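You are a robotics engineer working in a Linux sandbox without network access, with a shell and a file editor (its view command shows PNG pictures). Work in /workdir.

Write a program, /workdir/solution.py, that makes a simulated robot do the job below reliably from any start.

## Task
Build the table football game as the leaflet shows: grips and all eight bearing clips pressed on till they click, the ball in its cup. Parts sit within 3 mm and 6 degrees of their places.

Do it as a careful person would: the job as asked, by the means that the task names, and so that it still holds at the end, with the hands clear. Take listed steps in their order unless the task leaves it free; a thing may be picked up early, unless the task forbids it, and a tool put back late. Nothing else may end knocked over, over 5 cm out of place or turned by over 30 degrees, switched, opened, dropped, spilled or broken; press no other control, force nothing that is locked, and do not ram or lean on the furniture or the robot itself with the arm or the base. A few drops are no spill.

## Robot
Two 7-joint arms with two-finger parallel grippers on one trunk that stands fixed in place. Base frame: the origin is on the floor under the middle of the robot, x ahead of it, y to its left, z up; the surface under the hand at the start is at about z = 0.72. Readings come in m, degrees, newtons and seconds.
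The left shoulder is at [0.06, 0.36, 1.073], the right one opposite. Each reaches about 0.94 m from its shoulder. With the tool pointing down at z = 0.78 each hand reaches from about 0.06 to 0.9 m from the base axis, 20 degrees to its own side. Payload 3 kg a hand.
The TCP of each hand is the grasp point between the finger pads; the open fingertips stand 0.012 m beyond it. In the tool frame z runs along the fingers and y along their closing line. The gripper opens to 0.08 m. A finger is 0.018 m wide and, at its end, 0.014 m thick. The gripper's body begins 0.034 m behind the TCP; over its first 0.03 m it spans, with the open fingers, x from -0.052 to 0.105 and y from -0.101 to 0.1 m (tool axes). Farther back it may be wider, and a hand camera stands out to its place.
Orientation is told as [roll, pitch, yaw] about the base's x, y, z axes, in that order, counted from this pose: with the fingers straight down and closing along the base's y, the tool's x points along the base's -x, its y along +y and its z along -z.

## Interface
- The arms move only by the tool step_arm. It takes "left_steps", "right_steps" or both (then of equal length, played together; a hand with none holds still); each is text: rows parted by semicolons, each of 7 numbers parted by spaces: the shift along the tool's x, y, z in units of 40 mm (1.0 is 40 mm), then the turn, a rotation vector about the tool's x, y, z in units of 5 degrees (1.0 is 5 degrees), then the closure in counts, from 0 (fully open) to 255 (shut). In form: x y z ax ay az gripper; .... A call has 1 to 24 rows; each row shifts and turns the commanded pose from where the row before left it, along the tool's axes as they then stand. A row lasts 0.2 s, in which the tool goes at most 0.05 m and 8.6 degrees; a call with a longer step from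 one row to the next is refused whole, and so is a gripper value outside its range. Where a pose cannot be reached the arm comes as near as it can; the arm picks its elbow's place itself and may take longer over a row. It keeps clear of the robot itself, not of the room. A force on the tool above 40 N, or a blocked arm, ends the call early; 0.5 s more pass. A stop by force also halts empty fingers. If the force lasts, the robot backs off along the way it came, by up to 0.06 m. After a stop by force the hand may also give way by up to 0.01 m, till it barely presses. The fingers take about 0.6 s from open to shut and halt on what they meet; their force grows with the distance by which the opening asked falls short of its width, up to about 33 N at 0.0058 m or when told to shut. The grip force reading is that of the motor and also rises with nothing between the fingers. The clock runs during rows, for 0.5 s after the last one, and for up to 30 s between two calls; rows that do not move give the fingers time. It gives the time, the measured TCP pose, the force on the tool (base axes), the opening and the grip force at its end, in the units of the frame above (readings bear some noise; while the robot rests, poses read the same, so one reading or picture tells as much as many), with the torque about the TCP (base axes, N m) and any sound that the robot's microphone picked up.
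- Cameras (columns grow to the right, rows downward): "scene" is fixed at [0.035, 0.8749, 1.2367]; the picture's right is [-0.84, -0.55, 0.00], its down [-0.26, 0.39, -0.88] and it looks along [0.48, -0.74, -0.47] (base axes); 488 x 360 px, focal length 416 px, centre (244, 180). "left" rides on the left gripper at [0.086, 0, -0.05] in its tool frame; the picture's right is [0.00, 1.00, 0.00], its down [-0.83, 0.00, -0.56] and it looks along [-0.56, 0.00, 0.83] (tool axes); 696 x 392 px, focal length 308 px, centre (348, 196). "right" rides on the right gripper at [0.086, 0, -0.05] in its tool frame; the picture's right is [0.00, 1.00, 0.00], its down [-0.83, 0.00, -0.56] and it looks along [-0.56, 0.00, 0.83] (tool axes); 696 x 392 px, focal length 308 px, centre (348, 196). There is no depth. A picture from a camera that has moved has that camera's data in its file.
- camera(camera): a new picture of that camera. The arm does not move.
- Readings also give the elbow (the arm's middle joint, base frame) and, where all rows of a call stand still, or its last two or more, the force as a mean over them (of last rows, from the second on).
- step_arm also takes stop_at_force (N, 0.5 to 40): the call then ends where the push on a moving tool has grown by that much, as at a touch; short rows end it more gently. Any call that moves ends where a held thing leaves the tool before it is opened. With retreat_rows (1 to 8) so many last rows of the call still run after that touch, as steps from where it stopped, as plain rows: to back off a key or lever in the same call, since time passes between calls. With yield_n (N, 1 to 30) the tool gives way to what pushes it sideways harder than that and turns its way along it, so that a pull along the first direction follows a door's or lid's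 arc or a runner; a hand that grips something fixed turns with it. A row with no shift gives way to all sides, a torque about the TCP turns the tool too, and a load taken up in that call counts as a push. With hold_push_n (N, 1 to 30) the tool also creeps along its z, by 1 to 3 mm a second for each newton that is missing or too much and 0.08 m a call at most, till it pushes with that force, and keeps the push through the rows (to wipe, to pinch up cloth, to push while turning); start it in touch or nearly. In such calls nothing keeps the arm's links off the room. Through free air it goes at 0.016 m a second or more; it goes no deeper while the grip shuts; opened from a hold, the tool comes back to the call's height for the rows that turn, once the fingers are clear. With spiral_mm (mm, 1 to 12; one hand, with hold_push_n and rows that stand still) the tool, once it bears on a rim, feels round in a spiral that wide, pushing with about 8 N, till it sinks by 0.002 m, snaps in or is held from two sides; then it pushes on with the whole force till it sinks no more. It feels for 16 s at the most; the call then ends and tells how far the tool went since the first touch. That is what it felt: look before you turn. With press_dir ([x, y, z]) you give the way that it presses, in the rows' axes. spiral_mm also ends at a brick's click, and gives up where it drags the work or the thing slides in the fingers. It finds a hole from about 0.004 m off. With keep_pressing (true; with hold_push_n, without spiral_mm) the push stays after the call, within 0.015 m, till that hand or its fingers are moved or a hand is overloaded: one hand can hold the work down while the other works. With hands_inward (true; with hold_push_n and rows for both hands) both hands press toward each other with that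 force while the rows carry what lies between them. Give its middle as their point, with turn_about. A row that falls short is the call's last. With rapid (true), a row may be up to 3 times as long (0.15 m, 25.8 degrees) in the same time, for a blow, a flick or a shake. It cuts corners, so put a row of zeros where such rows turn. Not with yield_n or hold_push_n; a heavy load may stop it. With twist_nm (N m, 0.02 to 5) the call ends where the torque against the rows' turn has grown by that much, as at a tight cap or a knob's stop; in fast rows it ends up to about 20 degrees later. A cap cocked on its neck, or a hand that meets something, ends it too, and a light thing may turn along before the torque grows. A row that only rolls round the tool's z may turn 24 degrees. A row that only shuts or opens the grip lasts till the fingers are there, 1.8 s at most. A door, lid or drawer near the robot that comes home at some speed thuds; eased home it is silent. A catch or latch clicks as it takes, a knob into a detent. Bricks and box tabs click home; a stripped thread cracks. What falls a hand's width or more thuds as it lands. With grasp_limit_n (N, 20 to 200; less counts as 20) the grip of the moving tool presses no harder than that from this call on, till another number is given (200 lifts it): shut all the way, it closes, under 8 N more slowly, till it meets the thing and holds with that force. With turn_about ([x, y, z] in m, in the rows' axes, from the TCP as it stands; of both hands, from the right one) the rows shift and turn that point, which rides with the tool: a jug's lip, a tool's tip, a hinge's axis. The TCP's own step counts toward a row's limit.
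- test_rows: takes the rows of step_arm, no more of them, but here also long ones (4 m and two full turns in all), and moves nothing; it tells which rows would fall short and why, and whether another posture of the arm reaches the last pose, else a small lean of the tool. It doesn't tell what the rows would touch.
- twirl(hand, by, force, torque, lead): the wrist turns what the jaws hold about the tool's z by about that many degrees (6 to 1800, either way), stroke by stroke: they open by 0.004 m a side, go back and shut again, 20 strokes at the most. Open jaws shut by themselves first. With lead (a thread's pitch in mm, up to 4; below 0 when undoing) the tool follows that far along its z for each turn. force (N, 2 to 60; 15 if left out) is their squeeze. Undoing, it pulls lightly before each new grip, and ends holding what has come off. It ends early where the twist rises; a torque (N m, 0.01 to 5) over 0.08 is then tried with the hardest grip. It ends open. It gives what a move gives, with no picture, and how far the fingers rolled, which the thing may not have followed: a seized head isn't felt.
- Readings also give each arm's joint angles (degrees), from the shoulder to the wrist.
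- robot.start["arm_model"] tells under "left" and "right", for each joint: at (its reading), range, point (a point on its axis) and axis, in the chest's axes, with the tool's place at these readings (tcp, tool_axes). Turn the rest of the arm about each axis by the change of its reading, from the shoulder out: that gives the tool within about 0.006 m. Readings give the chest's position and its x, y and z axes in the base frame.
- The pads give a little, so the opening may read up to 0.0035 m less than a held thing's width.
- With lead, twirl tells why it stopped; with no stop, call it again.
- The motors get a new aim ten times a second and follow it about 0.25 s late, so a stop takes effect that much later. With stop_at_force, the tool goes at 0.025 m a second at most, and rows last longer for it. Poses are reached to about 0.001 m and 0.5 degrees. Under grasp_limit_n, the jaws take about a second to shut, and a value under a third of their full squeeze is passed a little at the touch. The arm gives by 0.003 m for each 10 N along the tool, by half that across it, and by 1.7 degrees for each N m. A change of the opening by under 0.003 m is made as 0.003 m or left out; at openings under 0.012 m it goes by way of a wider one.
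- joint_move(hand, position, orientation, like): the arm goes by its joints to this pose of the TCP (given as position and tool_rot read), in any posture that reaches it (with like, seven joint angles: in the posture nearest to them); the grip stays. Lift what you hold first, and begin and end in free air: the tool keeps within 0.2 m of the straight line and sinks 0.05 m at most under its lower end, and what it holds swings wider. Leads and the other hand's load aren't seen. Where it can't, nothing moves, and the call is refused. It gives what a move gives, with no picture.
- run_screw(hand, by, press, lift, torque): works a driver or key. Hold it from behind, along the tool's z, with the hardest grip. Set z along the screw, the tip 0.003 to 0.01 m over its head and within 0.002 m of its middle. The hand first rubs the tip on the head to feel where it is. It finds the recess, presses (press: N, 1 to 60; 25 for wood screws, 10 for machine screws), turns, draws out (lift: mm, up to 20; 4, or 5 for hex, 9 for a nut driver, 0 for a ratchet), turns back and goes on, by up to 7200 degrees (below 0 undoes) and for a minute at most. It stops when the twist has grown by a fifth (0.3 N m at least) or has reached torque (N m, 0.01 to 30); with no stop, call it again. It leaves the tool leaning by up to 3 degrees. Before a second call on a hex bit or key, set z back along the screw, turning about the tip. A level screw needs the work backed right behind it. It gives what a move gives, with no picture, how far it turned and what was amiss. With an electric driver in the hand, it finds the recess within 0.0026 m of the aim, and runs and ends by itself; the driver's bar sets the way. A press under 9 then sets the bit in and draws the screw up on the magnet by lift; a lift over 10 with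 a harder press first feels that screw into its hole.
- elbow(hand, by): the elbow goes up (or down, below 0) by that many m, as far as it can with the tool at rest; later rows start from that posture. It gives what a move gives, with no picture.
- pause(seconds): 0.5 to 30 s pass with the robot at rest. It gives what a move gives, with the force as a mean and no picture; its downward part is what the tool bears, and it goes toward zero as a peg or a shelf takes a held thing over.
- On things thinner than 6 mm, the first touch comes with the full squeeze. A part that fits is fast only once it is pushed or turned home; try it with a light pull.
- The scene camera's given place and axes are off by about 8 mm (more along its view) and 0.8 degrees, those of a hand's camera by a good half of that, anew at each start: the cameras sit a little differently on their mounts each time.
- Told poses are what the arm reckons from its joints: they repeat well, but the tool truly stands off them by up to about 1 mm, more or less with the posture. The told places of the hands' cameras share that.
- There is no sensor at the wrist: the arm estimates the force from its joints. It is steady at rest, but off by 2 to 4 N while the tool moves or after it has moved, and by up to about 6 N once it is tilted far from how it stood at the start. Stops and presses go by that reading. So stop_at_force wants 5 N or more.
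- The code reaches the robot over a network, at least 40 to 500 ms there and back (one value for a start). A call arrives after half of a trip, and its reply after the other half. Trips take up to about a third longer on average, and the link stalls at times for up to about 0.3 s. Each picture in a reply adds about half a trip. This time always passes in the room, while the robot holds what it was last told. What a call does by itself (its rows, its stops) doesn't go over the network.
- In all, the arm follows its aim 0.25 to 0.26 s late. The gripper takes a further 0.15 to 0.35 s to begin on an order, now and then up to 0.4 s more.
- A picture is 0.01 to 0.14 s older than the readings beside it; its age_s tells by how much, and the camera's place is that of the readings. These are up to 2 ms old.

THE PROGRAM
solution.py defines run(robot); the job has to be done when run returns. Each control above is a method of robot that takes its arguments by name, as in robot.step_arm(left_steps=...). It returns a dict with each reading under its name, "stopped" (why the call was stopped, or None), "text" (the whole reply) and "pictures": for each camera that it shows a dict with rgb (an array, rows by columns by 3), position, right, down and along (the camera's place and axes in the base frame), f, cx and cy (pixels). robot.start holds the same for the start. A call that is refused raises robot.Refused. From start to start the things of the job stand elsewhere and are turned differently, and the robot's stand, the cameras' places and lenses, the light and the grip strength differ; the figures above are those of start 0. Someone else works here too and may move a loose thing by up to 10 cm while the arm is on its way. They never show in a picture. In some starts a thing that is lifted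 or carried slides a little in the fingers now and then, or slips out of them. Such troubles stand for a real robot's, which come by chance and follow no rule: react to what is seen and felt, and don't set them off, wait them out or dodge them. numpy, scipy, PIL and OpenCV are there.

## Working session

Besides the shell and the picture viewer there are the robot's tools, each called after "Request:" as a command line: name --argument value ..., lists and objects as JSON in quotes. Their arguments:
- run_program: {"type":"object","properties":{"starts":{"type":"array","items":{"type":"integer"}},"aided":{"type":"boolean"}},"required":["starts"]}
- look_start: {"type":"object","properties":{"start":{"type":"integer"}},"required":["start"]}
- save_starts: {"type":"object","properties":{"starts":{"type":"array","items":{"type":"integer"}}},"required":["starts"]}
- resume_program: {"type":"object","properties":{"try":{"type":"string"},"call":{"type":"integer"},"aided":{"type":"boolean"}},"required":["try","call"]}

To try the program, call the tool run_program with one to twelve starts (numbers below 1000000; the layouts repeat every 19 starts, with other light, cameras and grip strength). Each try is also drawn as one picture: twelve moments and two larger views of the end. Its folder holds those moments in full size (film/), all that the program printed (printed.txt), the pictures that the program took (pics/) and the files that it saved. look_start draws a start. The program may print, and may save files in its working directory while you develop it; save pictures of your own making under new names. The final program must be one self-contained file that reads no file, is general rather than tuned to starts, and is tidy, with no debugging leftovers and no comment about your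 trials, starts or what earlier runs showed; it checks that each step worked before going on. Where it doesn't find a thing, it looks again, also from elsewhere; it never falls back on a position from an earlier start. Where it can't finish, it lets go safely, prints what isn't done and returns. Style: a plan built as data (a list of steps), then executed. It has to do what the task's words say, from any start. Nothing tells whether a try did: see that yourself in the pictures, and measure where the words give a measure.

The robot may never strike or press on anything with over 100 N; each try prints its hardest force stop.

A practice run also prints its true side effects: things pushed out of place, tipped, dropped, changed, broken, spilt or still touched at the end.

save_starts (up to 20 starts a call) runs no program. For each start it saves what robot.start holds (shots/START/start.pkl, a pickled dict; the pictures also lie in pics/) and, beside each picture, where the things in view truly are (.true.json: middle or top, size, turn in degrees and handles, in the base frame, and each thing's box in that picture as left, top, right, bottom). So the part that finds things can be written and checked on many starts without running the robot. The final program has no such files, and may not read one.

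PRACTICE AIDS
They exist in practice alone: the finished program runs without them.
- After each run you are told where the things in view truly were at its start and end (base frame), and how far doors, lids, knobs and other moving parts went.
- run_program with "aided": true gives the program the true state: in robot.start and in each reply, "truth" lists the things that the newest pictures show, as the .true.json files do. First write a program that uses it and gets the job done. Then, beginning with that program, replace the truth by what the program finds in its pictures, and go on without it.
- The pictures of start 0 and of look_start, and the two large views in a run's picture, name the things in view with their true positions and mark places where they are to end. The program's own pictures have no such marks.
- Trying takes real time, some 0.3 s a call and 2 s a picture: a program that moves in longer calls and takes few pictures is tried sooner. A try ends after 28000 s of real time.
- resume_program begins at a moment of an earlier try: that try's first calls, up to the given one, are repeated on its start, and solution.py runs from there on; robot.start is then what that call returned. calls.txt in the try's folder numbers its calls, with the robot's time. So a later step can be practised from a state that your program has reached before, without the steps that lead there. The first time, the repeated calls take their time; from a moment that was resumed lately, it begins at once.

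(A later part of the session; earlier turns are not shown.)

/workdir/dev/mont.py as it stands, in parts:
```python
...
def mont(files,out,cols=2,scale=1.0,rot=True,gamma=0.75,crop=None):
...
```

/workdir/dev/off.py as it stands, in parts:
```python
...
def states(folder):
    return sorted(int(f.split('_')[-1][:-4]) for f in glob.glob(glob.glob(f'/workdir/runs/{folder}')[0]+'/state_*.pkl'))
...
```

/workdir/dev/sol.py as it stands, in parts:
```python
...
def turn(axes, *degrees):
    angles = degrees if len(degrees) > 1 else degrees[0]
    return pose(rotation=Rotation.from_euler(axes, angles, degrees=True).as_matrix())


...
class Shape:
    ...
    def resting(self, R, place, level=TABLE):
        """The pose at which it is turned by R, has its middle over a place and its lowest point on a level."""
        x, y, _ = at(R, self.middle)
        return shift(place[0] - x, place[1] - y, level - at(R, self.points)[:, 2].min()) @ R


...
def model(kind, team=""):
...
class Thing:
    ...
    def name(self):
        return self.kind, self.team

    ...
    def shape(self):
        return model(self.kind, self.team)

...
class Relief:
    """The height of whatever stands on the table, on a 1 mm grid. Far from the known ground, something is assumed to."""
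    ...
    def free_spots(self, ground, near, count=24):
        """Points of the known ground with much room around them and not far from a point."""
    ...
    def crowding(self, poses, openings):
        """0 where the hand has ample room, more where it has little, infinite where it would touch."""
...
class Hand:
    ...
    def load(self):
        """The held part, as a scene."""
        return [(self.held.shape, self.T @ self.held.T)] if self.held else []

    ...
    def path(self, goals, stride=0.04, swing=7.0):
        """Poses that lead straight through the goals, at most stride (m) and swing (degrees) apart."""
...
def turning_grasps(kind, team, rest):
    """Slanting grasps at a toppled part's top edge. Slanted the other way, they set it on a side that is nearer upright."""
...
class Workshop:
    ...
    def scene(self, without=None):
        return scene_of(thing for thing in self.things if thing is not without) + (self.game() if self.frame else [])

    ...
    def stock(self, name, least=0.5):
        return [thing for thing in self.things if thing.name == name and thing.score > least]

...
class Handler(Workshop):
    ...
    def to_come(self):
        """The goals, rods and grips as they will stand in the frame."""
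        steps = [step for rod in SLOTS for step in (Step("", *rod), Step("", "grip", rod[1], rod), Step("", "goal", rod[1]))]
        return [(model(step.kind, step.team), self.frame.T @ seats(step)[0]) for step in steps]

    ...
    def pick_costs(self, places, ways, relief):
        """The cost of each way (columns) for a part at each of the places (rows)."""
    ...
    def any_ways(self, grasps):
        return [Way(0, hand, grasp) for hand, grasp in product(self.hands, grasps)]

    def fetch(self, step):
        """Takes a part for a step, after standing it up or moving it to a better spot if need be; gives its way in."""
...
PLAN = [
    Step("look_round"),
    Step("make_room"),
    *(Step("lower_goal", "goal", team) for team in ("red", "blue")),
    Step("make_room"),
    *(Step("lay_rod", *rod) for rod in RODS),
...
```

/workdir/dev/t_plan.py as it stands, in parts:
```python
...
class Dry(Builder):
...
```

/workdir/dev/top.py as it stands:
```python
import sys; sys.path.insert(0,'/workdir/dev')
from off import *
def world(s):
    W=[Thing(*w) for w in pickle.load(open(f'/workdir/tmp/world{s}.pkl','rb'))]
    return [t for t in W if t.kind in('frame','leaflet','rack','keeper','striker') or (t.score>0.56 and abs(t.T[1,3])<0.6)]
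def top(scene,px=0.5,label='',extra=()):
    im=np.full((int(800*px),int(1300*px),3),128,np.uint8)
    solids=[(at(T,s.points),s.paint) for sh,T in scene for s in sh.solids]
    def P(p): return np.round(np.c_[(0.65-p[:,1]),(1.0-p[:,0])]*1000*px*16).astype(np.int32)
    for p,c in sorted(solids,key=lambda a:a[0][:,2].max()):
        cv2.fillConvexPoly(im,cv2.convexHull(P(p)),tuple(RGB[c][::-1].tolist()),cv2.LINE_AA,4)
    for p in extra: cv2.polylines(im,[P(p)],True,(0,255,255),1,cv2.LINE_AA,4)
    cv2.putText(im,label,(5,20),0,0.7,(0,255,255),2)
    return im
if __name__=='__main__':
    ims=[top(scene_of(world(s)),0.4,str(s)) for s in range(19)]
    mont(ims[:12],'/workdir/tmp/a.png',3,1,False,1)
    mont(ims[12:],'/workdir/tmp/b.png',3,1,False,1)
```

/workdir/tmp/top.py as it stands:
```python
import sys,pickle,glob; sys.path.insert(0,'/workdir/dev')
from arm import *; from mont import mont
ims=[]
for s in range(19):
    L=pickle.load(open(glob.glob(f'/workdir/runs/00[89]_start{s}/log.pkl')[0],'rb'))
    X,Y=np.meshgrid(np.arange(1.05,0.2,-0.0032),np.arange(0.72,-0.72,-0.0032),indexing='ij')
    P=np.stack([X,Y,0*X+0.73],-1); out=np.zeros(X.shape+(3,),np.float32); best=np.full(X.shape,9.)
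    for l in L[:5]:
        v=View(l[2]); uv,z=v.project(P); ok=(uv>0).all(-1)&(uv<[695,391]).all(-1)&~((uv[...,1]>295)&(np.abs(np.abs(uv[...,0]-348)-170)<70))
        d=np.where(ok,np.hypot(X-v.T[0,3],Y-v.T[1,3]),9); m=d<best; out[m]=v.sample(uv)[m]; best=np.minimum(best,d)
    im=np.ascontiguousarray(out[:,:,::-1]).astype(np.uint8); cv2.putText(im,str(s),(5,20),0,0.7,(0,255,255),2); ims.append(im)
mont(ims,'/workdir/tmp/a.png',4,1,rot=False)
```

```bash
cd /workdir; export OMP_NUM_THREADS=1 OPENBLAS_NUM_THREADS=1; cat > dev/t_stuck.py <<'E'
import sys; sys.path.insert(0,'/workdir/dev')
from t_plan import *
import sol
sol.log=lambda *a: print(*a) if a[0]=='make way' else None
ims=[]
class D(Dry):
    def draw_aside(s,f,w,m): s.out+=f' DRAW {f.kind} {m[:2,3]}'; f.T=m@f.T; s.drawn.add(f)
    def choose_spot(s,hand,t,g,ways):
        r=super().choose_spot(hand,t,g,ways); print('  spot',hand.side,len(ways),None if r is None else r[:2,3]); return r
    def open_ways(s,t,g):
        r=super().open_ways(t,g); print('  open',len(g),len(r)); return r
for f in sys.argv[1:]:
    st=pickle.load(open(f'/workdir/runs/{f}/state_{states(f)[-1]}.pkl','rb'))
    class R: start=dict(st['readings']); Refused=Exception
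    shop=D(R); shop.__dict__.update(st['shop']); step=PLAN[st['extra']]; print(f,step,shop.edge); shop.drawn=set()
    H=cv2.convexHull(np.float32(shop.ground[:,:2]))[:,0]
    im=top(shop.scene(),.6,f,[np.c_[H,np.zeros(len(H))]])
    for p in Relief(shop.scene()+shop.to_come(),shop.ground).free_spots(shop.ground,shop.stock((step.kind,step.team))[0].middle): cv2.circle(im,(int((.65-p[1])*600),int((1-p[0])*600)),3,(0,255,0),-1)
    ims.append(im)
    try: shop.fetch(step); print('OK',shop.out)
    except Trouble as e: print(e,shop.out)
mont(ims,'/workdir/tmp/a.png',2,1,False,1)
E
python dev/t_stuck.py 028_start145 028_start143 028_start147 028_start137
```

```text
028_start145 press clip on the blue keeper rod at the wall without the cup 0.2540000000000001
  open 24 0
  open 2560 200
  spot left 48 None
  spot left 48 None
  spot right 48 None
  spot right 48 None
  open 5120 200
  spot left 48 None
  spot left 48 None
  spot right 48 None
  spot right 48 None
  open 2560 200
  open 2560 194
  open 2560 60
  open 2560 196
  open 2560 200
  open 2560 200
  open 2560 198
make way ('clip', '') [0.449 0.21  0.729] [(200, 'frame'), (194, 'frame'), (60, 'frame'), (196, 'frame'), (200, 'frame'), (200, 'rack'), (198, 'rack')]
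  open 24 0
  open 2560 200
  spot left 48 None
  spot left 48 None
  spot right 48 None
  spot right 48 None
  open 5120 200
  spot left 48 None
  spot left 48 None
  spot right 48 None
  spot right 48 None
  open 2560 200
  open 2560 199
make way ('clip', '') [0.449 0.21  0.729] [(200, 'rack'), (199, 'rack')]
  open 24 0
  open 2560 200
  spot left 48 None
  spot left 48 None
  spot right 48 None
  spot right 48 None
  open 5120 200
  spot left 48 None
  spot left 48 None
  spot right 48 None
  spot right 48 None
make way ('clip', '') [0.449 0.21  0.729] []
there is no room to take the clip  DRAW frame [0.042 0.   ] DRAW rack [-0.042  0.   ]
028_start143 press clip on the blue keeper rod at the wall without the cup 0.30600000000000016
  open 2560 0
  open 5120 0
  open 2560 0
  open 2560 0
  open 2560 0
  open 2560 0
  open 2560 0
  open 2560 0
  open 2560 0
make way ('clip', '') [ 0.829 -0.183  0.839] [(0, 'rack'), (0, 'rack'), (0, 'rack'), (0, 'rack'), (0, 'rack'), (0, 'rack'), (0, 'rack')]
there is no room to take the clip 
028_start147 press clip on the blue keeper rod at the wall without the cup 0.40400000000000025
  open 24 0
  open 2560 2
  spot right 48 None
  spot right 48 None
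  open 5120 30
  spot right 48 None
  spot right 48 None
  open 2560 0
  open 2560 8
  open 2560 65
  open 2560 1
make way ('clip', '') [ 0.812 -0.203  0.729] [(0, 'frame'), (8, 'frame'), (65, 'frame'), (1, 'frame')]
  open 24 0
  open 2560 65
  spot right 48 None
  spot right 48 None
  open 5120 100
  spot right 48 None
  spot right 48 None
make way ('clip', '') [ 0.812 -0.203  0.729] []
there is no room to take the clip  DRAW frame [0.    0.042]
028_start137 press red grip on the red striker rod 0.30600000000000016
  open 2560 0
  open 960 0
  open 2560 0
make way ('grip', 'red') [ 0.468 -0.11   0.73 ] [(0, 'frame')]
there is no room to take the grip 
```

View /workdir/tmp/a.png

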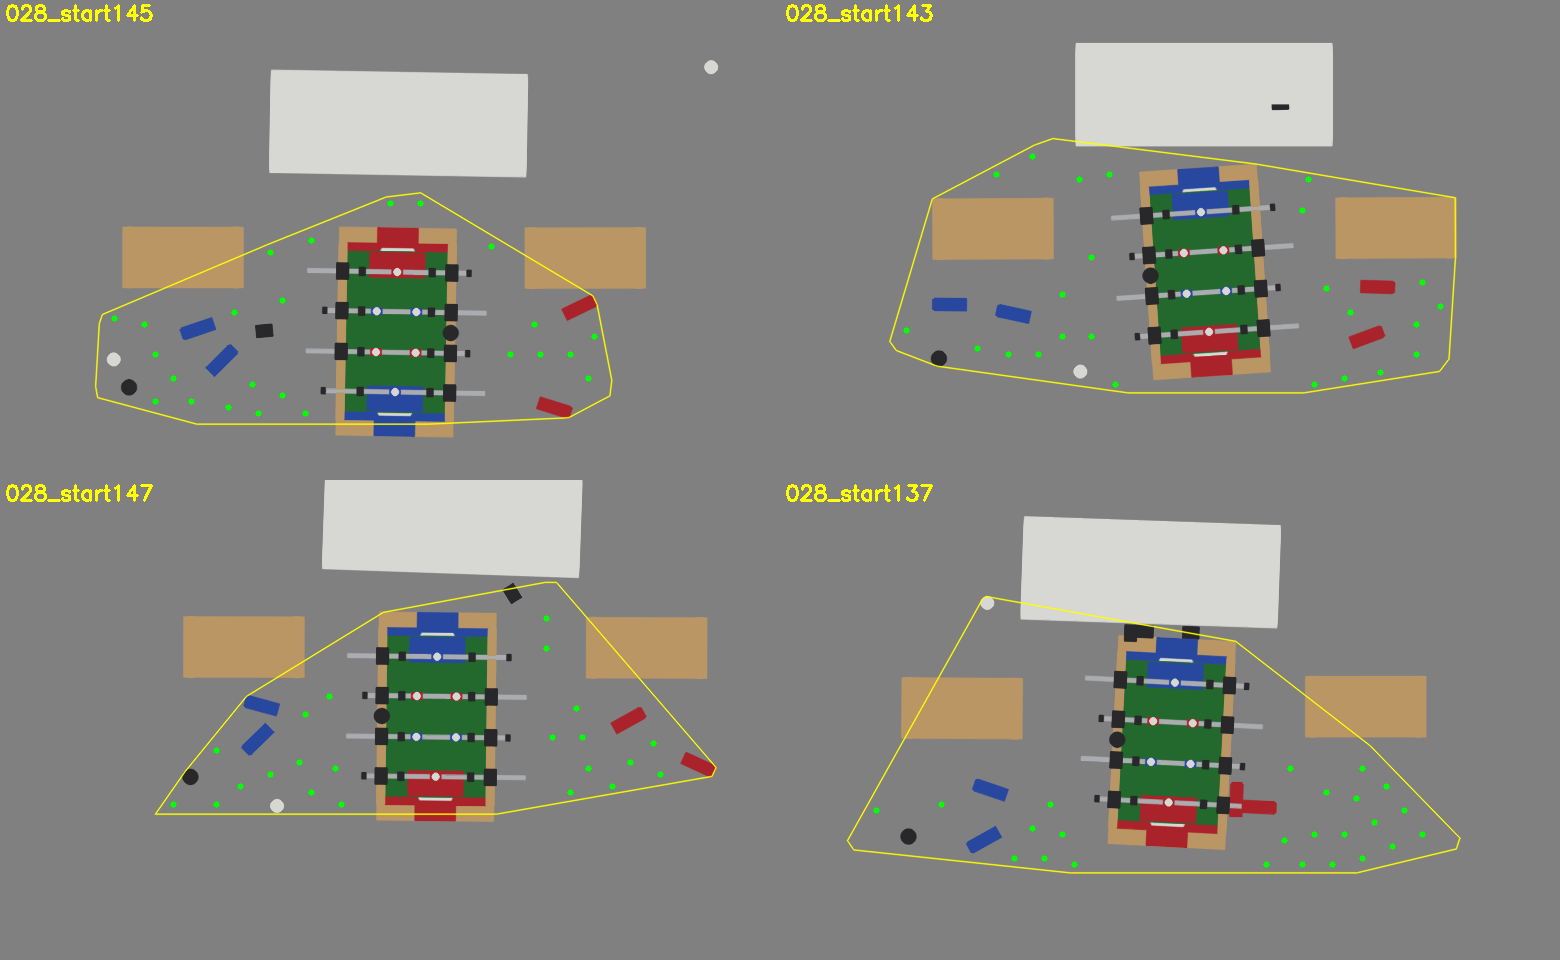

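```bash
cd /workdir; export OMP_NUM_THREADS=1 OPENBLAS_NUM_THREADS=1; cat > /tmp/a.py <<'E'
import sys; sys.path.insert(0,'/workdir/dev')
from t_plan import *
bare=Relief([])
for name in(('clip',''),('goal','red'),('grip','red')):
  for rest in range(1,6):
    sh=model(*name); T=sh.resting(RESTS[rest],(.5,0)); g=turning_grasps(*name,rest)
    if name[0]=='grip' and rest>2: continue
    room=bare.crowding(T@np.array([x.T for x in g]),[x.opening for x in g])
    print(name[0],rest,[(round(np.degrees(np.arcsin((T@x.T)[2,0]))),round(x.cost,1),r) for x,r in sorted(zip(g,room.tolist()),key=lambda a:a[0].cost)][::2 if len(g)>8 else 1])
for f in ('028_start145','028_start147'):
    st=pickle.load(open(f'/workdir/runs/{f}/state_{states(f)[-1]}.pkl','rb'))
    class R: start=dict(st['readings']); Refused=Exception
    shop=Dry(R); shop.__dict__.update(st['shop']); t=shop.stock(('clip',''))[0]
    ways=shop.any_ways(turning_grasps('clip','',5))
    for rel in (Relief(shop.scene(t)+shop.to_come(),shop.ground),Relief(shop.scene(t),shop.ground)):
        spots=rel.free_spots(shop.ground,t.middle)
        places=np.array([t.shape.resting(turn('z',y)@RESTS[5],s) for s in spots for y in range(0,180,45)])
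        c=shop.pick_costs(places,ways,rel); print(f,np.isfinite(c).sum(0),np.isfinite(c).any(1).reshape(-1,4).sum(1))
E
python /tmp/a.py
```

```text
clip 1 [(-31, 2.4, inf), (47, 2.6, 0.3), (-26, 2.7, 0.3), (-33, 2.9, inf), (47, 3.1, 0.3)]
clip 2 [(-31, 2.4, inf), (47, 2.6, 0.3), (-26, 2.7, 0.3), (-33, 2.9, inf), (47, 3.1, 0.3)]
clip 3 [(-31, 2.4, 0.3), (47, 2.6, 0.0), (-26, 2.7, 0.0), (-33, 2.9, 1.3), (47, 3.1, 0.0)]
clip 4 [(-31, 2.4, 0.3), (47, 2.6, 0.0), (-26, 2.7, 0.0), (-33, 2.9, 1.3), (47, 3.1, 0.0)]
clip 5 [(-36, 1.6, inf), (-31, 2.4, inf), (-31, 2.4, inf), (47, 2.6, 0.3), (47, 2.6, 0.3), (-26, 2.7, 0.3), (-26, 2.7, 0.3), (41, 2.7, 0.0), (-33, 2.9, inf), (-33, 2.9, inf), (47, 3.1, 0.3), (47, 3.1, 0.3)]
goal 1 [(-36, 1.6, 0.0), (52, 1.8, 0.0), (-31, 2.4, 0.0), (47, 2.6, 0.0), (-26, 2.7, 0.0), (41, 2.7, 0.0), (-33, 2.9, 0.0), (47, 3.1, 0.0)]
goal 2 [(-36, 1.6, 0.0), (52, 1.8, 0.0), (-31, 2.4, 0.0), (47, 2.6, 0.0), (41, 2.7, 0.0), (-26, 2.7, 0.0), (-33, 2.9, 0.0), (47, 3.1, 0.0)]
goal 3 [(-36, 1.6, inf), (52, 1.8, 0.3), (-31, 2.4, 0.3), (47, 2.6, 0.0), (41, 2.7, 0.0), (-26, 2.7, 0.0), (-33, 2.9, 1.3), (47, 3.1, 0.0)]
goal 4 [(-36, 1.6, inf), (52, 1.8, 0.3), (-31, 2.4, 0.3), (47, 2.6, 0.0), (-26, 2.7, 0.0), (41, 2.7, 0.0), (-33, 2.9, 1.3), (47, 3.1, 0.0)]
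goal 5 [(-36, 1.6, 0.0), (-31, 2.4, 0.0), (47, 2.6, 0.0), (-26, 2.7, 0.0), (-26, 2.7, 0.0), (-33, 2.9, 0.0), (47, 3.1, 0.0)]
grip 1 [(-36, 1.6, 0.0), (-36, 1.6, 0.0), (-31, 2.4, 0.0), (-31, 2.4, 0.0), (47, 2.6, 0.0), (47, 2.6, 0.0), (-26, 2.7, 0.0), (-26, 2.7, 0.0), (-26, 2.7, 0.0), (-26, 2.7, 0.0), (-33, 2.9, 0.0), (-33, 2.9, 0.0), (47, 3.1, 0.0), (47, 3.1, 0.0)]
grip 2 [(-36, 1.6, 0.0), (-36, 1.6, 0.0), (-31, 2.4, 0.0), (-31, 2.4, 0.0), (47, 2.6, 0.0), (47, 2.6, 0.0), (-26, 2.7, 0.0), (-26, 2.7, 0.0), (-26, 2.7, 0.0), (-26, 2.7, 0.0), (-33, 2.9, 0.0), (-33, 2.9, 0.0), (47, 3.1, 0.0), (47, 3.1, 0.0)]
028_start145 [ 0 10  0 10  8 17  0 12  0 12 13  0  0  8  0  8 28 11  0  9  0  9 26  0  0  6  0  6 15  8  0  9  0  9 14  0  0  7  0  7 18 10  0  6  0  6 21  0] [4 4 4 3 4 0 4 4 0 4 4 4 4 3 4 1 4 0 2 4 0 0 3 0]
028_start145 [ 0 11  0 11 11 19  0 11  0 11  9  0  0  8  0  8 23  9  0  8  0  8 25  0  0  9  0  9 15 12  0  9  0  9  8  0  0  9  0  9 15 11  0  8  0  8 21  0] [4 4 4 4 4 1 4 2 3 1 4 4 1 4 4 3 4 4 4 0 3 4 0 0]
028_start147 [ 0  5  0  5 10 12  0  4  0  4  9  0  0  5  0  5 13 11  0  7  0  7 18  0  0  6  0  6 23 11  0  8  0  8 15  0  0 10  0 10 15 18  0  7  0  7 26  0] [0 4 0 4 4 2 0 4 4 4 0 4 4 4 4 4 0 4 4 1 4 0 4]
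028_start147 [ 0  9  0  9 10 14  0  7  0  7 10  0  0  2  0  2 18  8  0  5  0  5 19  0  0 10  0 10 29 18  0 12  0 12 20  0  0 14  0 14 21 24  0 11  0 11 35  0] [0 4 4 3 0 4 4 2 0 2 4 4 0 4 4 4 2 4 4 4 4 0 3 4]
```

```bash
cd /workdir; ls dev dev/parts; wc -l dev/parts/*; ls runs | tail -15
```

```text
dev:
__pycache__
arm.py
base.py
base2.py
bias.py
build.sh
ctx.sh
drive.py
ed.py
enters.py
exams.py
final.sh
fitdims.py
fitframe.py
fitrod.py
harness.py
loads.py
mk_goalset.py
mont.py
off.py
parts
parts_v021
parts_v023
parts_v025
parts_v027
sol.py
solution_023.py
t_alike.py
t_cal.py
t_cmd.py
t_exam.py
t_find.py
t_goal.py
t_inhand.py
t_land.py
t_leaf.py
t_mc.py
t_moved.py
t_plan.py
t_plan0.py
t_slide.py
t_slips.py
t_stuck.py
t_zone.py
top.py
tr.sh
vis.py
wrap.sh
x_drag.py

dev/parts:
a_geometry.py
b_models.py
c_vision.py
d_find.py
e_arm.py
f_grasps.py
g_shop.py
h_handling.py
i_builder.py
j_plan.py
z_debug.py
    98 dev/parts/a_geometry.py
   209 dev/parts/b_models.py
   279 dev/parts/c_vision.py
   270 dev/parts/d_find.py
   244 dev/parts/e_arm.py
   166 dev/parts/f_grasps.py
   301 dev/parts/g_shop.py
   308 dev/parts/h_handling.py
   268 dev/parts/i_builder.py
    45 dev/parts/j_plan.py
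    14 dev/parts/z_debug.py
  2202 total
027_start133
027_start134
027_start135
028_start136
028_start137
028_start138
028_start139
028_start140
028_start141
028_start142
028_start143
028_start144
028_start145
028_start146
028_start147
```

```bash
cd /workdir; cat dev/parts/h_handling.py
```

```text
# ---------------------------------------------------------------- taking and setting down

# The slide (mm) in the fingers that the camera tells for certain.
NOTICEABLE = {"grip": 0.7, "goal": 1.2}
# Told to shut by this much more than a part allows, the fingers hold with their full force.
SQUEEZE = 8 * MM
# How far the frame or a rack may be drawn from its place.
ASIDE = 42 * MM


@dataclass
class Way:
    """How a part gets into its seat."""
    cost: float
    hand: Hand
    grasp: Grasp
    seat: np.ndarray = None


@dataclass(eq=False)
class Load(Thing):
    """A held part; T is in the tool's axes, seen is T as the camera had it, home is where it was taken."""
    grasp: Grasp = None
    seen: np.ndarray = None
    home: np.ndarray = None


class Handler(Workshop):
    """Chooses grasps, takes parts and puts them elsewhere."""

    def to_come(self):
        """The goals, rods and grips as they will stand in the frame."""
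        steps = [step for rod in SLOTS for step in (Step("", *rod), Step("", "grip", rod[1], rod), Step("", "goal", rod[1]))]
        return [(model(step.kind, step.team), self.frame.T @ seats(step)[0]) for step in steps]

    def laid_rod(self, step):
        return self.built[Step("lay_rod", *step.rod)]

    def ways_in(self, step):
        """For each hand and grasp with which it can be done, the best way to seat a step's part."""
        hands, places, ways = self.hands, seats(step), {}
        if step.kind == "grip":
            places = [self.laid_rod(step).T @ GRIP_ON_ROD]
            hands = [self.hand_for((self.frame.T @ places[0] - self.frame.T)[:3, 3])]
        others = scene_of(thing for thing in self.things if thing.name != (step.kind, step.team))
        relief = Relief(others + self.game(), self.ground)
        pairs = list(product(building_grasps(step.kind), places))
        ends, starts = (np.array([self.frame.T @ seat @ lead @ grasp.T for grasp, seat in pairs]) for lead in (np.eye(4), lead_in(step.kind)))
        openings = [grasp.opening for grasp, _ in pairs]
        room = np.maximum(relief.crowding(ends, openings), relief.crowding(starts, openings))
        for hand in hands:
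            for (grasp, seat), cost in zip(pairs, self.effort(hand, starts, room)):
                if cost < ways.get((hand, grasp), Way(np.inf, hand, grasp)).cost:
                    ways[hand, grasp] = Way(cost, hand, grasp, seat)
        if not ways:
            raise Trouble(f"no hand can reach the place of the {step.kind}")
        return list(ways.values())

    def pick_costs(self, places, ways, relief):
        """The cost of each way (columns) for a part at each of the places (rows)."""
        costs = np.zeros((len(places), len(ways)))
        for hand in self.hands:
            own = [k for k, way in enumerate(ways) if way.hand is hand]
            if own:
                poses = np.array([T @ ways[k].grasp.T for T in places for k in own])
                room = relief.crowding(poses, [ways[k].grasp.opening for k in own] * len(places))
                costs[:, own] = self.effort(hand, poses, room).reshape(len(places), -1)
        return costs + [way.cost + way.grasp.cost for way in ways]

    def best_way(self, thing, ways, relief):
        costs = self.pick_costs([thing.T], ways, relief)[0]
        return ways[costs.argmin()] if thing.upright and np.isfinite(costs.min()) else None

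    def any_ways(self, grasps):
        return [Way(0, hand, grasp) for hand, grasp in product(self.hands, grasps)]

    def fetch(self, step):
        """Takes a part for a step, after standing it up or moving it to a better spot if need be; gives its way in."""
        name = step.kind, step.team
        for _ in range(10):
            self.search(lambda: self.stock(name))
            if not self.stock(name):
                self.fallen.add(name)
                self.search(lambda: self.stock(name), turn_by=60)
            seat, ways = (self.frame.T @ seats(step)[0])[:3, 3], self.ways_in(step)
            stock = sorted(self.stock(name), key=lambda thing: np.linalg.norm(thing.middle - seat) + 3 * max(0, 0.75 - thing.score))
            if not stock:
                raise Trouble(f"no {step.kind} is to be seen")
            for thing in stock:
                way = self.best_way(thing, ways, self.relief(thing))
                if way and self.take(way.hand, thing, way.grasp):
                    return way
                if way:
                    break
            else:
                if not any(self.relay(thing, ways) for thing in stock) and (step.kind in MEN or not self.make_way(stock[0])):
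                    raise Trouble(f"there is no room to take the {step.kind}")
        raise Trouble(f"the {step.kind} could not be taken")

    def take(self, hand, thing, grasp):
        """Takes a thing; gives False, with the list of things put right, if it does not lie as expected."""
        kind, expected, middle = thing.kind, thing.T, thing.middle
        log('take', hand.side, thing.team, thing.kind, thing.T[:3, 3], 'grasp', grasp.T[:3, 3] * 1000, grasp.cost, gap(grasp.T, grasp.shut)[1])  # DBG
        hover, view = self.hover(hand, thing.T @ grasp.T), None
        if self.hidden(thing, hover) > 0.35:
            view = self.look_at(hand, middle, (0.17, 0.22), heading(hover @ DOWN) + np.array([0, 45, -45, 90, -90, 180]), (25, 10), thing)
        if not view:
            hand.set_opening(0.08, now=False)
            self.travel(hand, hover)
        view = view or hand.view()
        if self.frame_has_moved(view):
            self.find_frame_again(hand)
            return False
        if not self.inspect(thing, view):
            self.things.remove(thing)
            self.disproved.append(middle)
            self.look_again(middle)
            return False
        if np.linalg.norm(thing.middle - middle) > 0.008 or gap(expected, thing.T)[1] > 12 or thing.kind != kind:
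            return False
        goal = thing.T @ grasp.T
        hand.set_opening(grasp.opening, now=False)
        self.travel(hand, self.hover(hand, goal), settle=False)
        hand.approach(goal)
        hand.set_opening(grasp.width - SQUEEZE)
        if not grasp.least < hand.opening < max(grasp.width + 0.002, grasp.opening - 0.009):
            raise Trouble(f"the fingers did not shut on the {kind} as they should")
        T = inv(grasp.shut)
        T[:3, 3] += (at(inv(hand.T), thing.middle) - at(T, thing.shape.middle)) * [1, 0, 1]
        self.things.remove(thing)
        hand.held, hand.clicked = Load(kind, thing.team, T, thing.score, thing.lead, grasp, T, thing.T), False
        view = hand.view()
        hand.held.seen = self.fit_load(hand, view)
        if kind == "grip" and thing.upright:
            hand.held.lead += 2 * bore_evidence(view, hand.T @ hand.held.seen, [])
            log('bore', thing.lead, hand.held.lead)  # DBG
            if hand.held.lead < 0:
                self.things.append(self.let_go(hand))
                confirm(self.things[-1], [], [])
                return False
        hand.move(self.hover(hand, goal))
        return True

    def fit_load(self, hand, view):
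        """The held part's pose in the tool's axes; between the pads it can only slide down and tip."""
        load = hand.held
        pivot = pose(at(hand.T, (0, 0, PAD))) @ turn("z", heading(hand.T @ DOWN))
        freedom = np.array([0.1 * MM, 0.5 * MM, 2 * MM, 1e-6, (2 if load.kind in ("grip", *MEN) else 0.01) * DEG, 1e-6])
        results = [fit([view], load.shape, raised(hand.T @ load.seen, -slide * MM), freedom, (6, 4, 3, 2), self.scene(), pivot)
                   for slide in (0, -2, 2, 4.5, 7)]
        result = max(results, key=lambda result: result.score)
        log('load', load.kind, [round(float(r.score), 2) for r in results], result.count, f'w{hand.opening * 1000:.1f}', twist(inv(pivot) @ result.T @ inv(hand.T @ load.seen) @ pivot)[[1, 2, 4]] * [1000, 1000, 57.3], truth(hand, hand.T @ load.T))  # DBG
        show(view, [(load.shape, result.T)], 'load')  # DBG
        return inv(hand.T) @ result.T if result.score > 0.3 else load.seen

    def check_load(self, hand, view):
        """Makes sure that the part is still held, and follows it if it has slid in the fingers."""
        load = hand.held
        if hand.slipped:
            raise Trouble(f"the {load.kind} has slipped out")
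        seen = self.fit_load(hand, view)
        sunk = (at(hand.T @ load.seen, load.shape.middle) - at(hand.T @ seen, load.shape.middle))[2]
        if sunk > NOTICEABLE.get(load.kind, 2.5) * MM or gap(load.seen, seen)[1] > 4:
            load.T, load.seen = seen @ inv(load.seen) @ load.T, seen

    def let_go(self, hand):
        """Opens the fingers and lifts the hand clear; gives the part where it was left."""
        load, T = hand.held, hand.T @ hand.held.T
        hand.set_opening(load.grasp.opening)
        hand.held, hand.clicked = None, False
        hand.move(self.hover(hand, hand.aim), settle=True)
        return Thing(load.kind, load.team, T, load.score, load.lead)

    def relay_options(self, thing, ways):
        """Lists of grasps, the handiest first, each with the ways of which one has to be open after it."""
        if thing.kind in MEN:
            yield rod_grasps(thing), []
            return
        if thing.rest:
            turning = turning_grasps(*thing.name, thing.rest)
            yield turning, []
            ways = self.any_ways(turning)
        moving = moving_grasps(*thing.name, thing.rest)
        yield moving, ways
        yield off_line(moving, 16 * MM) + off_line(moving, -16 * MM), ways

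    def relay(self, thing, ways):
        """Sets about turning a part toward upright, or moving it to a spot from which one of the ways is open.

        Gives False if there is no room for that.
        """
        for grasps, next_ways in self.relay_options(thing, ways):
            picks = self.open_ways(thing, grasps)
            for hand in sorted(self.hands, key=lambda hand: hand is not self.hand_for(thing.middle)):
                for grasp in [pick.grasp for pick in picks if pick.hand is hand][:2]:
                    place = self.choose_spot(hand, thing, grasp, next_ways)
                    if place is not None:
                        if self.take(hand, thing, grasp):
                            self.set_down(hand, place)
                        return True
        return False

    def open_ways(self, thing, grasps):
        """The ways, best first, in which a thing can be taken by one of many grasps."""
        relief, ways = self.relief(thing), []
        room = relief.crowding(thing.T @ np.reshape([grasp.T for grasp in grasps], (-1, 4, 4)), [grasp.opening for grasp in grasps])
        free = [grasps[k] for k in np.argsort(room + [grasp.cost for grasp in grasps]) if np.isfinite(room[k])]
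        while free and not ways:
            picks, free = self.any_ways(free[:100]), free[100:]
            costs = self.pick_costs([thing.T], picks, relief)[0]
            ways = [picks[k] for k in costs.argsort() if np.isfinite(costs[k])]
        return ways

    def make_way(self, thing):
        """Draws the frame or an empty rack a little aside, so that the fingers get at a part; False if that would not help."""
        racks = [rack for rack in self.stock(("rack", ""))
                 if not any(rod.kind in MEN and gap(rod.T, rack.T)[0] < 0.1 for rod in self.things)]
        options = []
        for fixture in [self.frame, *racks]:
            if fixture in self.drawn or np.linalg.norm(fixture.middle - thing.middle) > 0.3:
                continue
            start, own = fixture.T, self.game()[1:] if fixture is self.frame else []
            points = np.vstack([at(start, filled(fixture.shape.solids[:1], 0.008))] + [at(T, shape.points) for shape, T in own])
            around = Relief(scene_of(self.things) if fixture is self.frame else self.scene(fixture), self.ground)
            holds = self.any_ways(wall_grasps(fixture.kind))
            costs = self.pick_costs([start], holds, self.relief())[0]
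            for x, y in ring(ASIDE, 8):
                course = np.array([shift(x / 2, y / 2), shift(x, y)])
                on_table = x > -MM or points[:, 0].min() + x > self.edge + 0.01
                if on_table and around.clearance(course, points, 5).min() > -2 * MM:
                    fixture.T = course[1] @ start
                    totals = costs + self.pick_costs([fixture.T], holds, self.relief())[0]
                    if np.isfinite(totals.min()):
                        gain = len(self.open_ways(thing, moving_grasps(*thing.name, thing.rest)))
                        options.append((gain, fixture, holds[totals.argmin()], course[1]))
                    fixture.T = start
        gain, *best = max(options, key=lambda option: option[0], default=(0,))
        log('make way', thing.name, thing.middle, [(o[0], o[1].kind) for o in options])  # DBG
        if gain:
            self.draw_aside(*best)
        return bool(gain)

    def draw_aside(self, fixture, way, move):
        hand, grasp = way.hand, way.grasp

        def measured():
            return self.measure_frame(hand, hand.view()) is not None if fixture is self.frame else self.inspect(fixture, hand.view())

        hand.set_opening(0.08, now=False)
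        self.travel(hand, raised(fixture.T @ grasp.T, 0.11))
        if not measured():
            raise Trouble(f"the {fixture.kind} is not where it was")
        hold = fixture.T @ grasp.T
        hand.set_opening(grasp.opening, now=False)
        self.travel(hand, self.hover(hand, hold))
        hand.approach(hold)
        hand.set_opening(grasp.width - SQUEEZE)
        hand.feel(move @ hold, 0.004, 20)
        hand.set_opening(grasp.opening)
        self.drawn.add(fixture)
        fixture.T = shift(*(hand.T - hold)[:2, 3]) @ fixture.T
        hand.move(raised(hand.aim, 0.11), settle=True)
        log('drawn', fixture.kind, (hand.T - hold)[:2, 3] * 1000)  # DBG
        measured()

    def choose_spot(self, hand, thing, grasp, ways):
        """The best free place for a part that is held by a grasp, rather on this side of the frame and away from the edge, or None.

        A rod's place is in a rack.
        """
        relief = Relief(self.scene(thing) + self.to_come(), self.ground)
        here = hand.T[:3, 3] if thing is hand.held else thing.middle
        if thing.kind in MEN:
            slots = [slot for rack in self.stock(("rack", "")) for slot in rack.T @ RACK_SLOTS
                     if not any(rod.kind in MEN and rod is not thing and gap(slot, rod.T)[0] < 0.03 for rod in self.things)]
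            places = [slot @ turn("z", yaw) @ grasp.leave for slot in slots for yaw in (0, 180)]
        else:
            spots = relief.free_spots(self.ground, here)
            places = [thing.shape.resting(turn("z", yaw) @ grasp.leave, spot) for spot in spots for yaw in range(0, 360, 45)]
        places = np.reshape(places, (-1, 4, 4))
        puts = places @ grasp.shut
        across = at(inv(self.frame.T), places[:, :3, 3])[:, 1] * at(inv(self.frame.T), here)[1] < 0
        brink = np.maximum(0, self.edge + 0.12 - places[:, 0, 3])
        costs = self.effort(hand, puts, relief.crowding(puts, grasp.opening) + 3 * across + 20 * brink + 0.01 * np.arange(len(places)))
        open_places = [k for k in costs.argsort() if np.isfinite(costs[k])]
        ways = sorted(ways, key=lambda way: way.cost + way.grasp.cost)[:6]
        for first in range(0, len(open_places), 24):
            some = open_places[first:first + 24]
            totals = costs[some] + (self.pick_costs(places[some], ways, relief).min(1) if ways else 0)
            if np.isfinite(totals.min()):
                return places[some[totals.argmin()]]
        return None

    def set_down(self, hand, place):
        goal = place @ inv(hand.held.T)
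        log('set down', hand.held.kind, place[:3, 3], heading(place))  # DBG
        self.travel(hand, self.hover(hand, goal))
        hand.approach(raised(goal, 0.012))
        hand.feel(raised(goal, -0.003), 0.003)
        if hand.slipped:
            raise Trouble(f"the {hand.held.kind} has slipped out")
        thing = self.let_go(hand)
        thing.T = place
        if thing.name in self.fallen or thing.kind in MEN:
            self.examine(thing)
        else:
            self.things.append(thing)
            self.inspect(thing, hand.view())
```

```bash
cd /workdir; cat dev/parts/f_grasps.py
```

```text
# ---------------------------------------------------------------- grasps and seats

PITCHES = (0, 12, 24, 35, -10, -20)
BORE = 26
GRIP_ON_ROD = shift(y=(BARE_END + 28 - BORE) * MM)


@dataclass(frozen=True)
class Step:
    """action names a method of the Builder; rod is a key of SLOTS; wall is +1 for the wall with the cup."""
    action: str
    kind: str = ""
    team: str = ""
    rod: tuple = ()
    wall: int = 0

    def __str__(self):
        place = f" on the {self.rod[1]} {self.rod[0]} rod" if self.rod else ""
        place += {0: "", 1: " at the cup's wall", -1: " at the wall without the cup"}[self.wall]
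        words = (self.action.split("_")[0], self.team, self.kind) if self.kind else self.action.split("_")
        return " ".join(filter(None, words)) + place


@dataclass(eq=False)
class Grasp:
    """The tool's pose in the part's axes before (T) and after the fingers shut, which may turn the part.

    leave is how the part is turned, but for its heading, when it is set down again.
    """
    T: np.ndarray
    shut: np.ndarray
    leave: np.ndarray
    width: float
    opening: float
    cost: float

    @property
    def least(self):
        """The opening under which the fingers cannot be holding the part."""
        return max(self.width - 0.004, self.width / 2)


def grasp_at(point, yaw, pitch, width, play=12, roll=0, skew=0, cost=0.0, axes=np.eye(4), tip=0):
    """The pads' middle lies at a point (mm) of some axes of the part, whose z is up.

    A pitch above 0 raises the camera. The hand tips by tip degrees before it sets the part down.
    """
    T = tool(np.multiply(point, MM), yaw + skew, pitch) @ turn("x", roll) @ shift(z=-PAD)
    leave = turn("zyz", -yaw, tip, yaw) @ pose(rotation=axes[:3, :3].T)
    return Grasp(axes @ T, axes @ turn("z", -skew) @ T, leave, width * MM, min(80, width + play) * MM,
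                 cost + (abs(pitch) + abs(roll) + abs(skew)) / 25)


def pad_reach(pitch):
    """How far (mm) the pads' lowest corner lies under their middle."""
    return 9 * (np.cos(pitch * DEG) + abs(np.sin(pitch * DEG)))


@cache
def building_grasps(kind):
    """The grasps with which a part can be built in."""
    ways = list(product((0, 180), PITCHES))
    if kind == "goal":
        return [grasp_at((x, 0, z), yaw, pitch, 57.6, cost=cost) for yaw, pitch in ways
                for x, z, cost in ((-8.5, 39, 0), (-11, 39, 0.3), (-8.5, 44, 1), (-11, 44, 1.3), (-9.5, 47.5, 2))]
    if kind == "clip":
        return [grasp_at((0, 0, pad_reach(pitch) + 4), yaw, pitch, 18.8) for yaw, pitch in ways]
    if kind == "grip":
        return [grasp_at((0, 2, pad_reach(pitch) - 6.5), yaw + 90, pitch, 20) for yaw, pitch in ways]
    if kind == "ball":
        return [grasp_at((0, 0, pad_reach(pitch) - 3), yaw, pitch, 20, 14)
                for yaw, pitch in product(range(0, 360, 30), (0, 20))]
    return [grasp_at((0, 22 if kind == "keeper" else 9, 2), yaw, 0, 6, 16, roll)
            for yaw, roll in product((90, -90), (0, 12, -12, 24, -24))]


def open_on_top(kind, rest):
    return kind == "goal" and rest in (4, 5)


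def sides(kind, team, rest):
    """For each way round that a resting part can be pinched: the hand's yaw, level axes in the part's middle,
    and the part's length, width and height (mm) as that hand has them."""
    shape = model(kind, team)
    for yaw in range(0, 360, 180 if open_on_top(kind, rest) else 90):
        yield yaw, pose(shape.middle) @ inv(RESTS[rest]), *np.ptp(at(turn("z", -yaw) @ RESTS[rest], shape.points), axis=0) / MM


@cache
def moving_grasps(kind, team, rest):
    """Grasps from all round, also askew, off the middle, shallow or by one wall, which serve to put a part elsewhere."""
    grasps, off_middle = [], (0, 3, -3) if kind == "ball" else (0, 6, -6, 11, -11)
    for (yaw, axes, length, width, height), skew, pitch, aside, up in product(
            sides(kind, team, rest), (0, 11, -11, 22, -22, 33, -33, 45), (0, 10, 20, 30, 42, 50, -7, -15), off_middle, (0, 5)):
        play = width * (np.cos(skew * DEG) - 1) + length * abs(np.sin(skew * DEG)) + 10
        point = at(turn("z", yaw + skew), (aside, 0, max(pad_reach(pitch) + 3.5, height - 7.5) + up - height / 2))
        cost = 0.5 * (width > length) + (abs(aside) + up) / 8
        grasps.append(grasp_at(point, yaw, pitch, width, play, skew=skew, cost=cost, axes=axes))
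    if open_on_top(kind, rest):
        _, axes, length, width, height = next(sides(kind, team, rest))
        walls = ((0, width / 2 - 1.5, 0), (0, 1.5 - width / 2, 0), (1.5 - length / 2, 0, 90))
        grasps += [grasp_at((x, y, height / 2 - depth), yaw + flip, pitch, 3.5, 14, cost=2.5 - depth / 8, axes=axes)
                   for (x, y, yaw), flip, pitch, depth in product(walls, (0, 180), (0, 15, -15), (8, 2))]
    return grasps


def off_line(grasps, by):
    """The grasps with the hand shifted along its closing line and opened wider; one finger then slides the part to the other."""
    return [replace(grasp, T=grasp.T @ shift(y=by), opening=grasp.opening + 2 * abs(by))
            for grasp in grasps if grasp.opening + 2 * abs(by) <= 0.08 and grasp.width > 0.01]


@cache
def turning_grasps(kind, team, rest):
    """Slanting grasps at a toppled part's top edge. Slanted the other way, they set it on a side that is nearer upright."""
    grasps, shape, bare_table = [], model(kind, team), Relief([])
    slants = [pair[::way] for pair in ((52, -36), (47, -31), (47, -26), (41, -33)) for way in (1, -1)]
    for (yaw, axes, length, width, height), (pick, put) in product(sides(kind, team, rest), slants):
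        inset = 8 if kind == "goal" else 3
        point = at(turn("z", yaw), (np.sign(pick) * (length / 2 - inset), 0, height / 2 - inset))
        grasp = grasp_at(point, yaw, pick, width, cost=(put < pick) * -0.5 + (90 - abs(put - pick)) / 10, axes=axes, tip=put - pick)
        place = shape.resting(grasp.leave, (0.5, 0))
        nearer = kind == "grip" or place[2, 2] > RESTS[rest][2, 2] + 0.5
        if nearer and np.isfinite(bare_table.crowding((place @ grasp.T)[None], grasp.opening)[0]):
            grasps.append(grasp)
    return grasps


def wall_grasps(kind):
    """Grasps by which the frame or a rack can be drawn over the table."""
    if kind == "rack":
        return [grasp_at((0, y * 88.2, 51), yaw, 0, 9.6, 16) for y, yaw in product((-1, 1), (0, 180))]
    return [grasp_at((x, y * WALL, 70), yaw, 0, 12, 16, cost=abs(x) / 100)
            for (x, y), yaw in product(((0, -1), *product((-67, 67), (-1, 1))), (0, 180))]


def rod_grasps(rod):
    """From above, whichever way the men point. They swing down once the rod hangs in a rack."""
    axes = turn("y", np.arctan2(rod.T[2, 0], rod.T[2, 2]) / DEG)
    return [grasp_at((0, y, 4.5), yaw, 0, 6, play, roll, cost=abs(y) / 50, axes=axes)
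            for y, yaw, play, roll in product((0, 20, -20, 42, -42, 76, -76, 100, -100), (90, -90), (16, 9), (0, 10, -10))
            if all(abs(y - man) > 19 for man in MEN[rod.kind])]


def rod_seat(kind, team):
    return shift(SLOTS[kind, team] * MM, 0, ROD_LEVEL * MM) @ turn("z", 0 if team == "blue" else 180)


def seats(step):
    """The poses, in the frame's axes, in any of which a step's part may end."""
    if step.kind == "goal":
        return [turn("z", 0 if step.team == "red" else 180) @ shift(-152.5 * MM, 0, 12.7 * MM)]
    if step.kind == "clip":
        return [shift(SLOTS[step.rod] * MM, step.wall * WALL * MM, 66.6 * MM) @ turn("z", yaw) for yaw in (0, 180)]
    if step.kind == "grip":
        return [rod_seat(*step.rod) @ GRIP_ON_ROD]
    if step.kind == "ball":
        return [shift(0, WALL * MM, 91 * MM) @ turn("z", yaw) for yaw in range(0, 360, 45)]
    return [rod_seat(step.kind, step.team)]


def lead_in(kind):
    """Where a part begins its way in, from its seat."""
    return shift(y=(BORE + 6) * MM) if kind == "grip" else np.eye(4)
```

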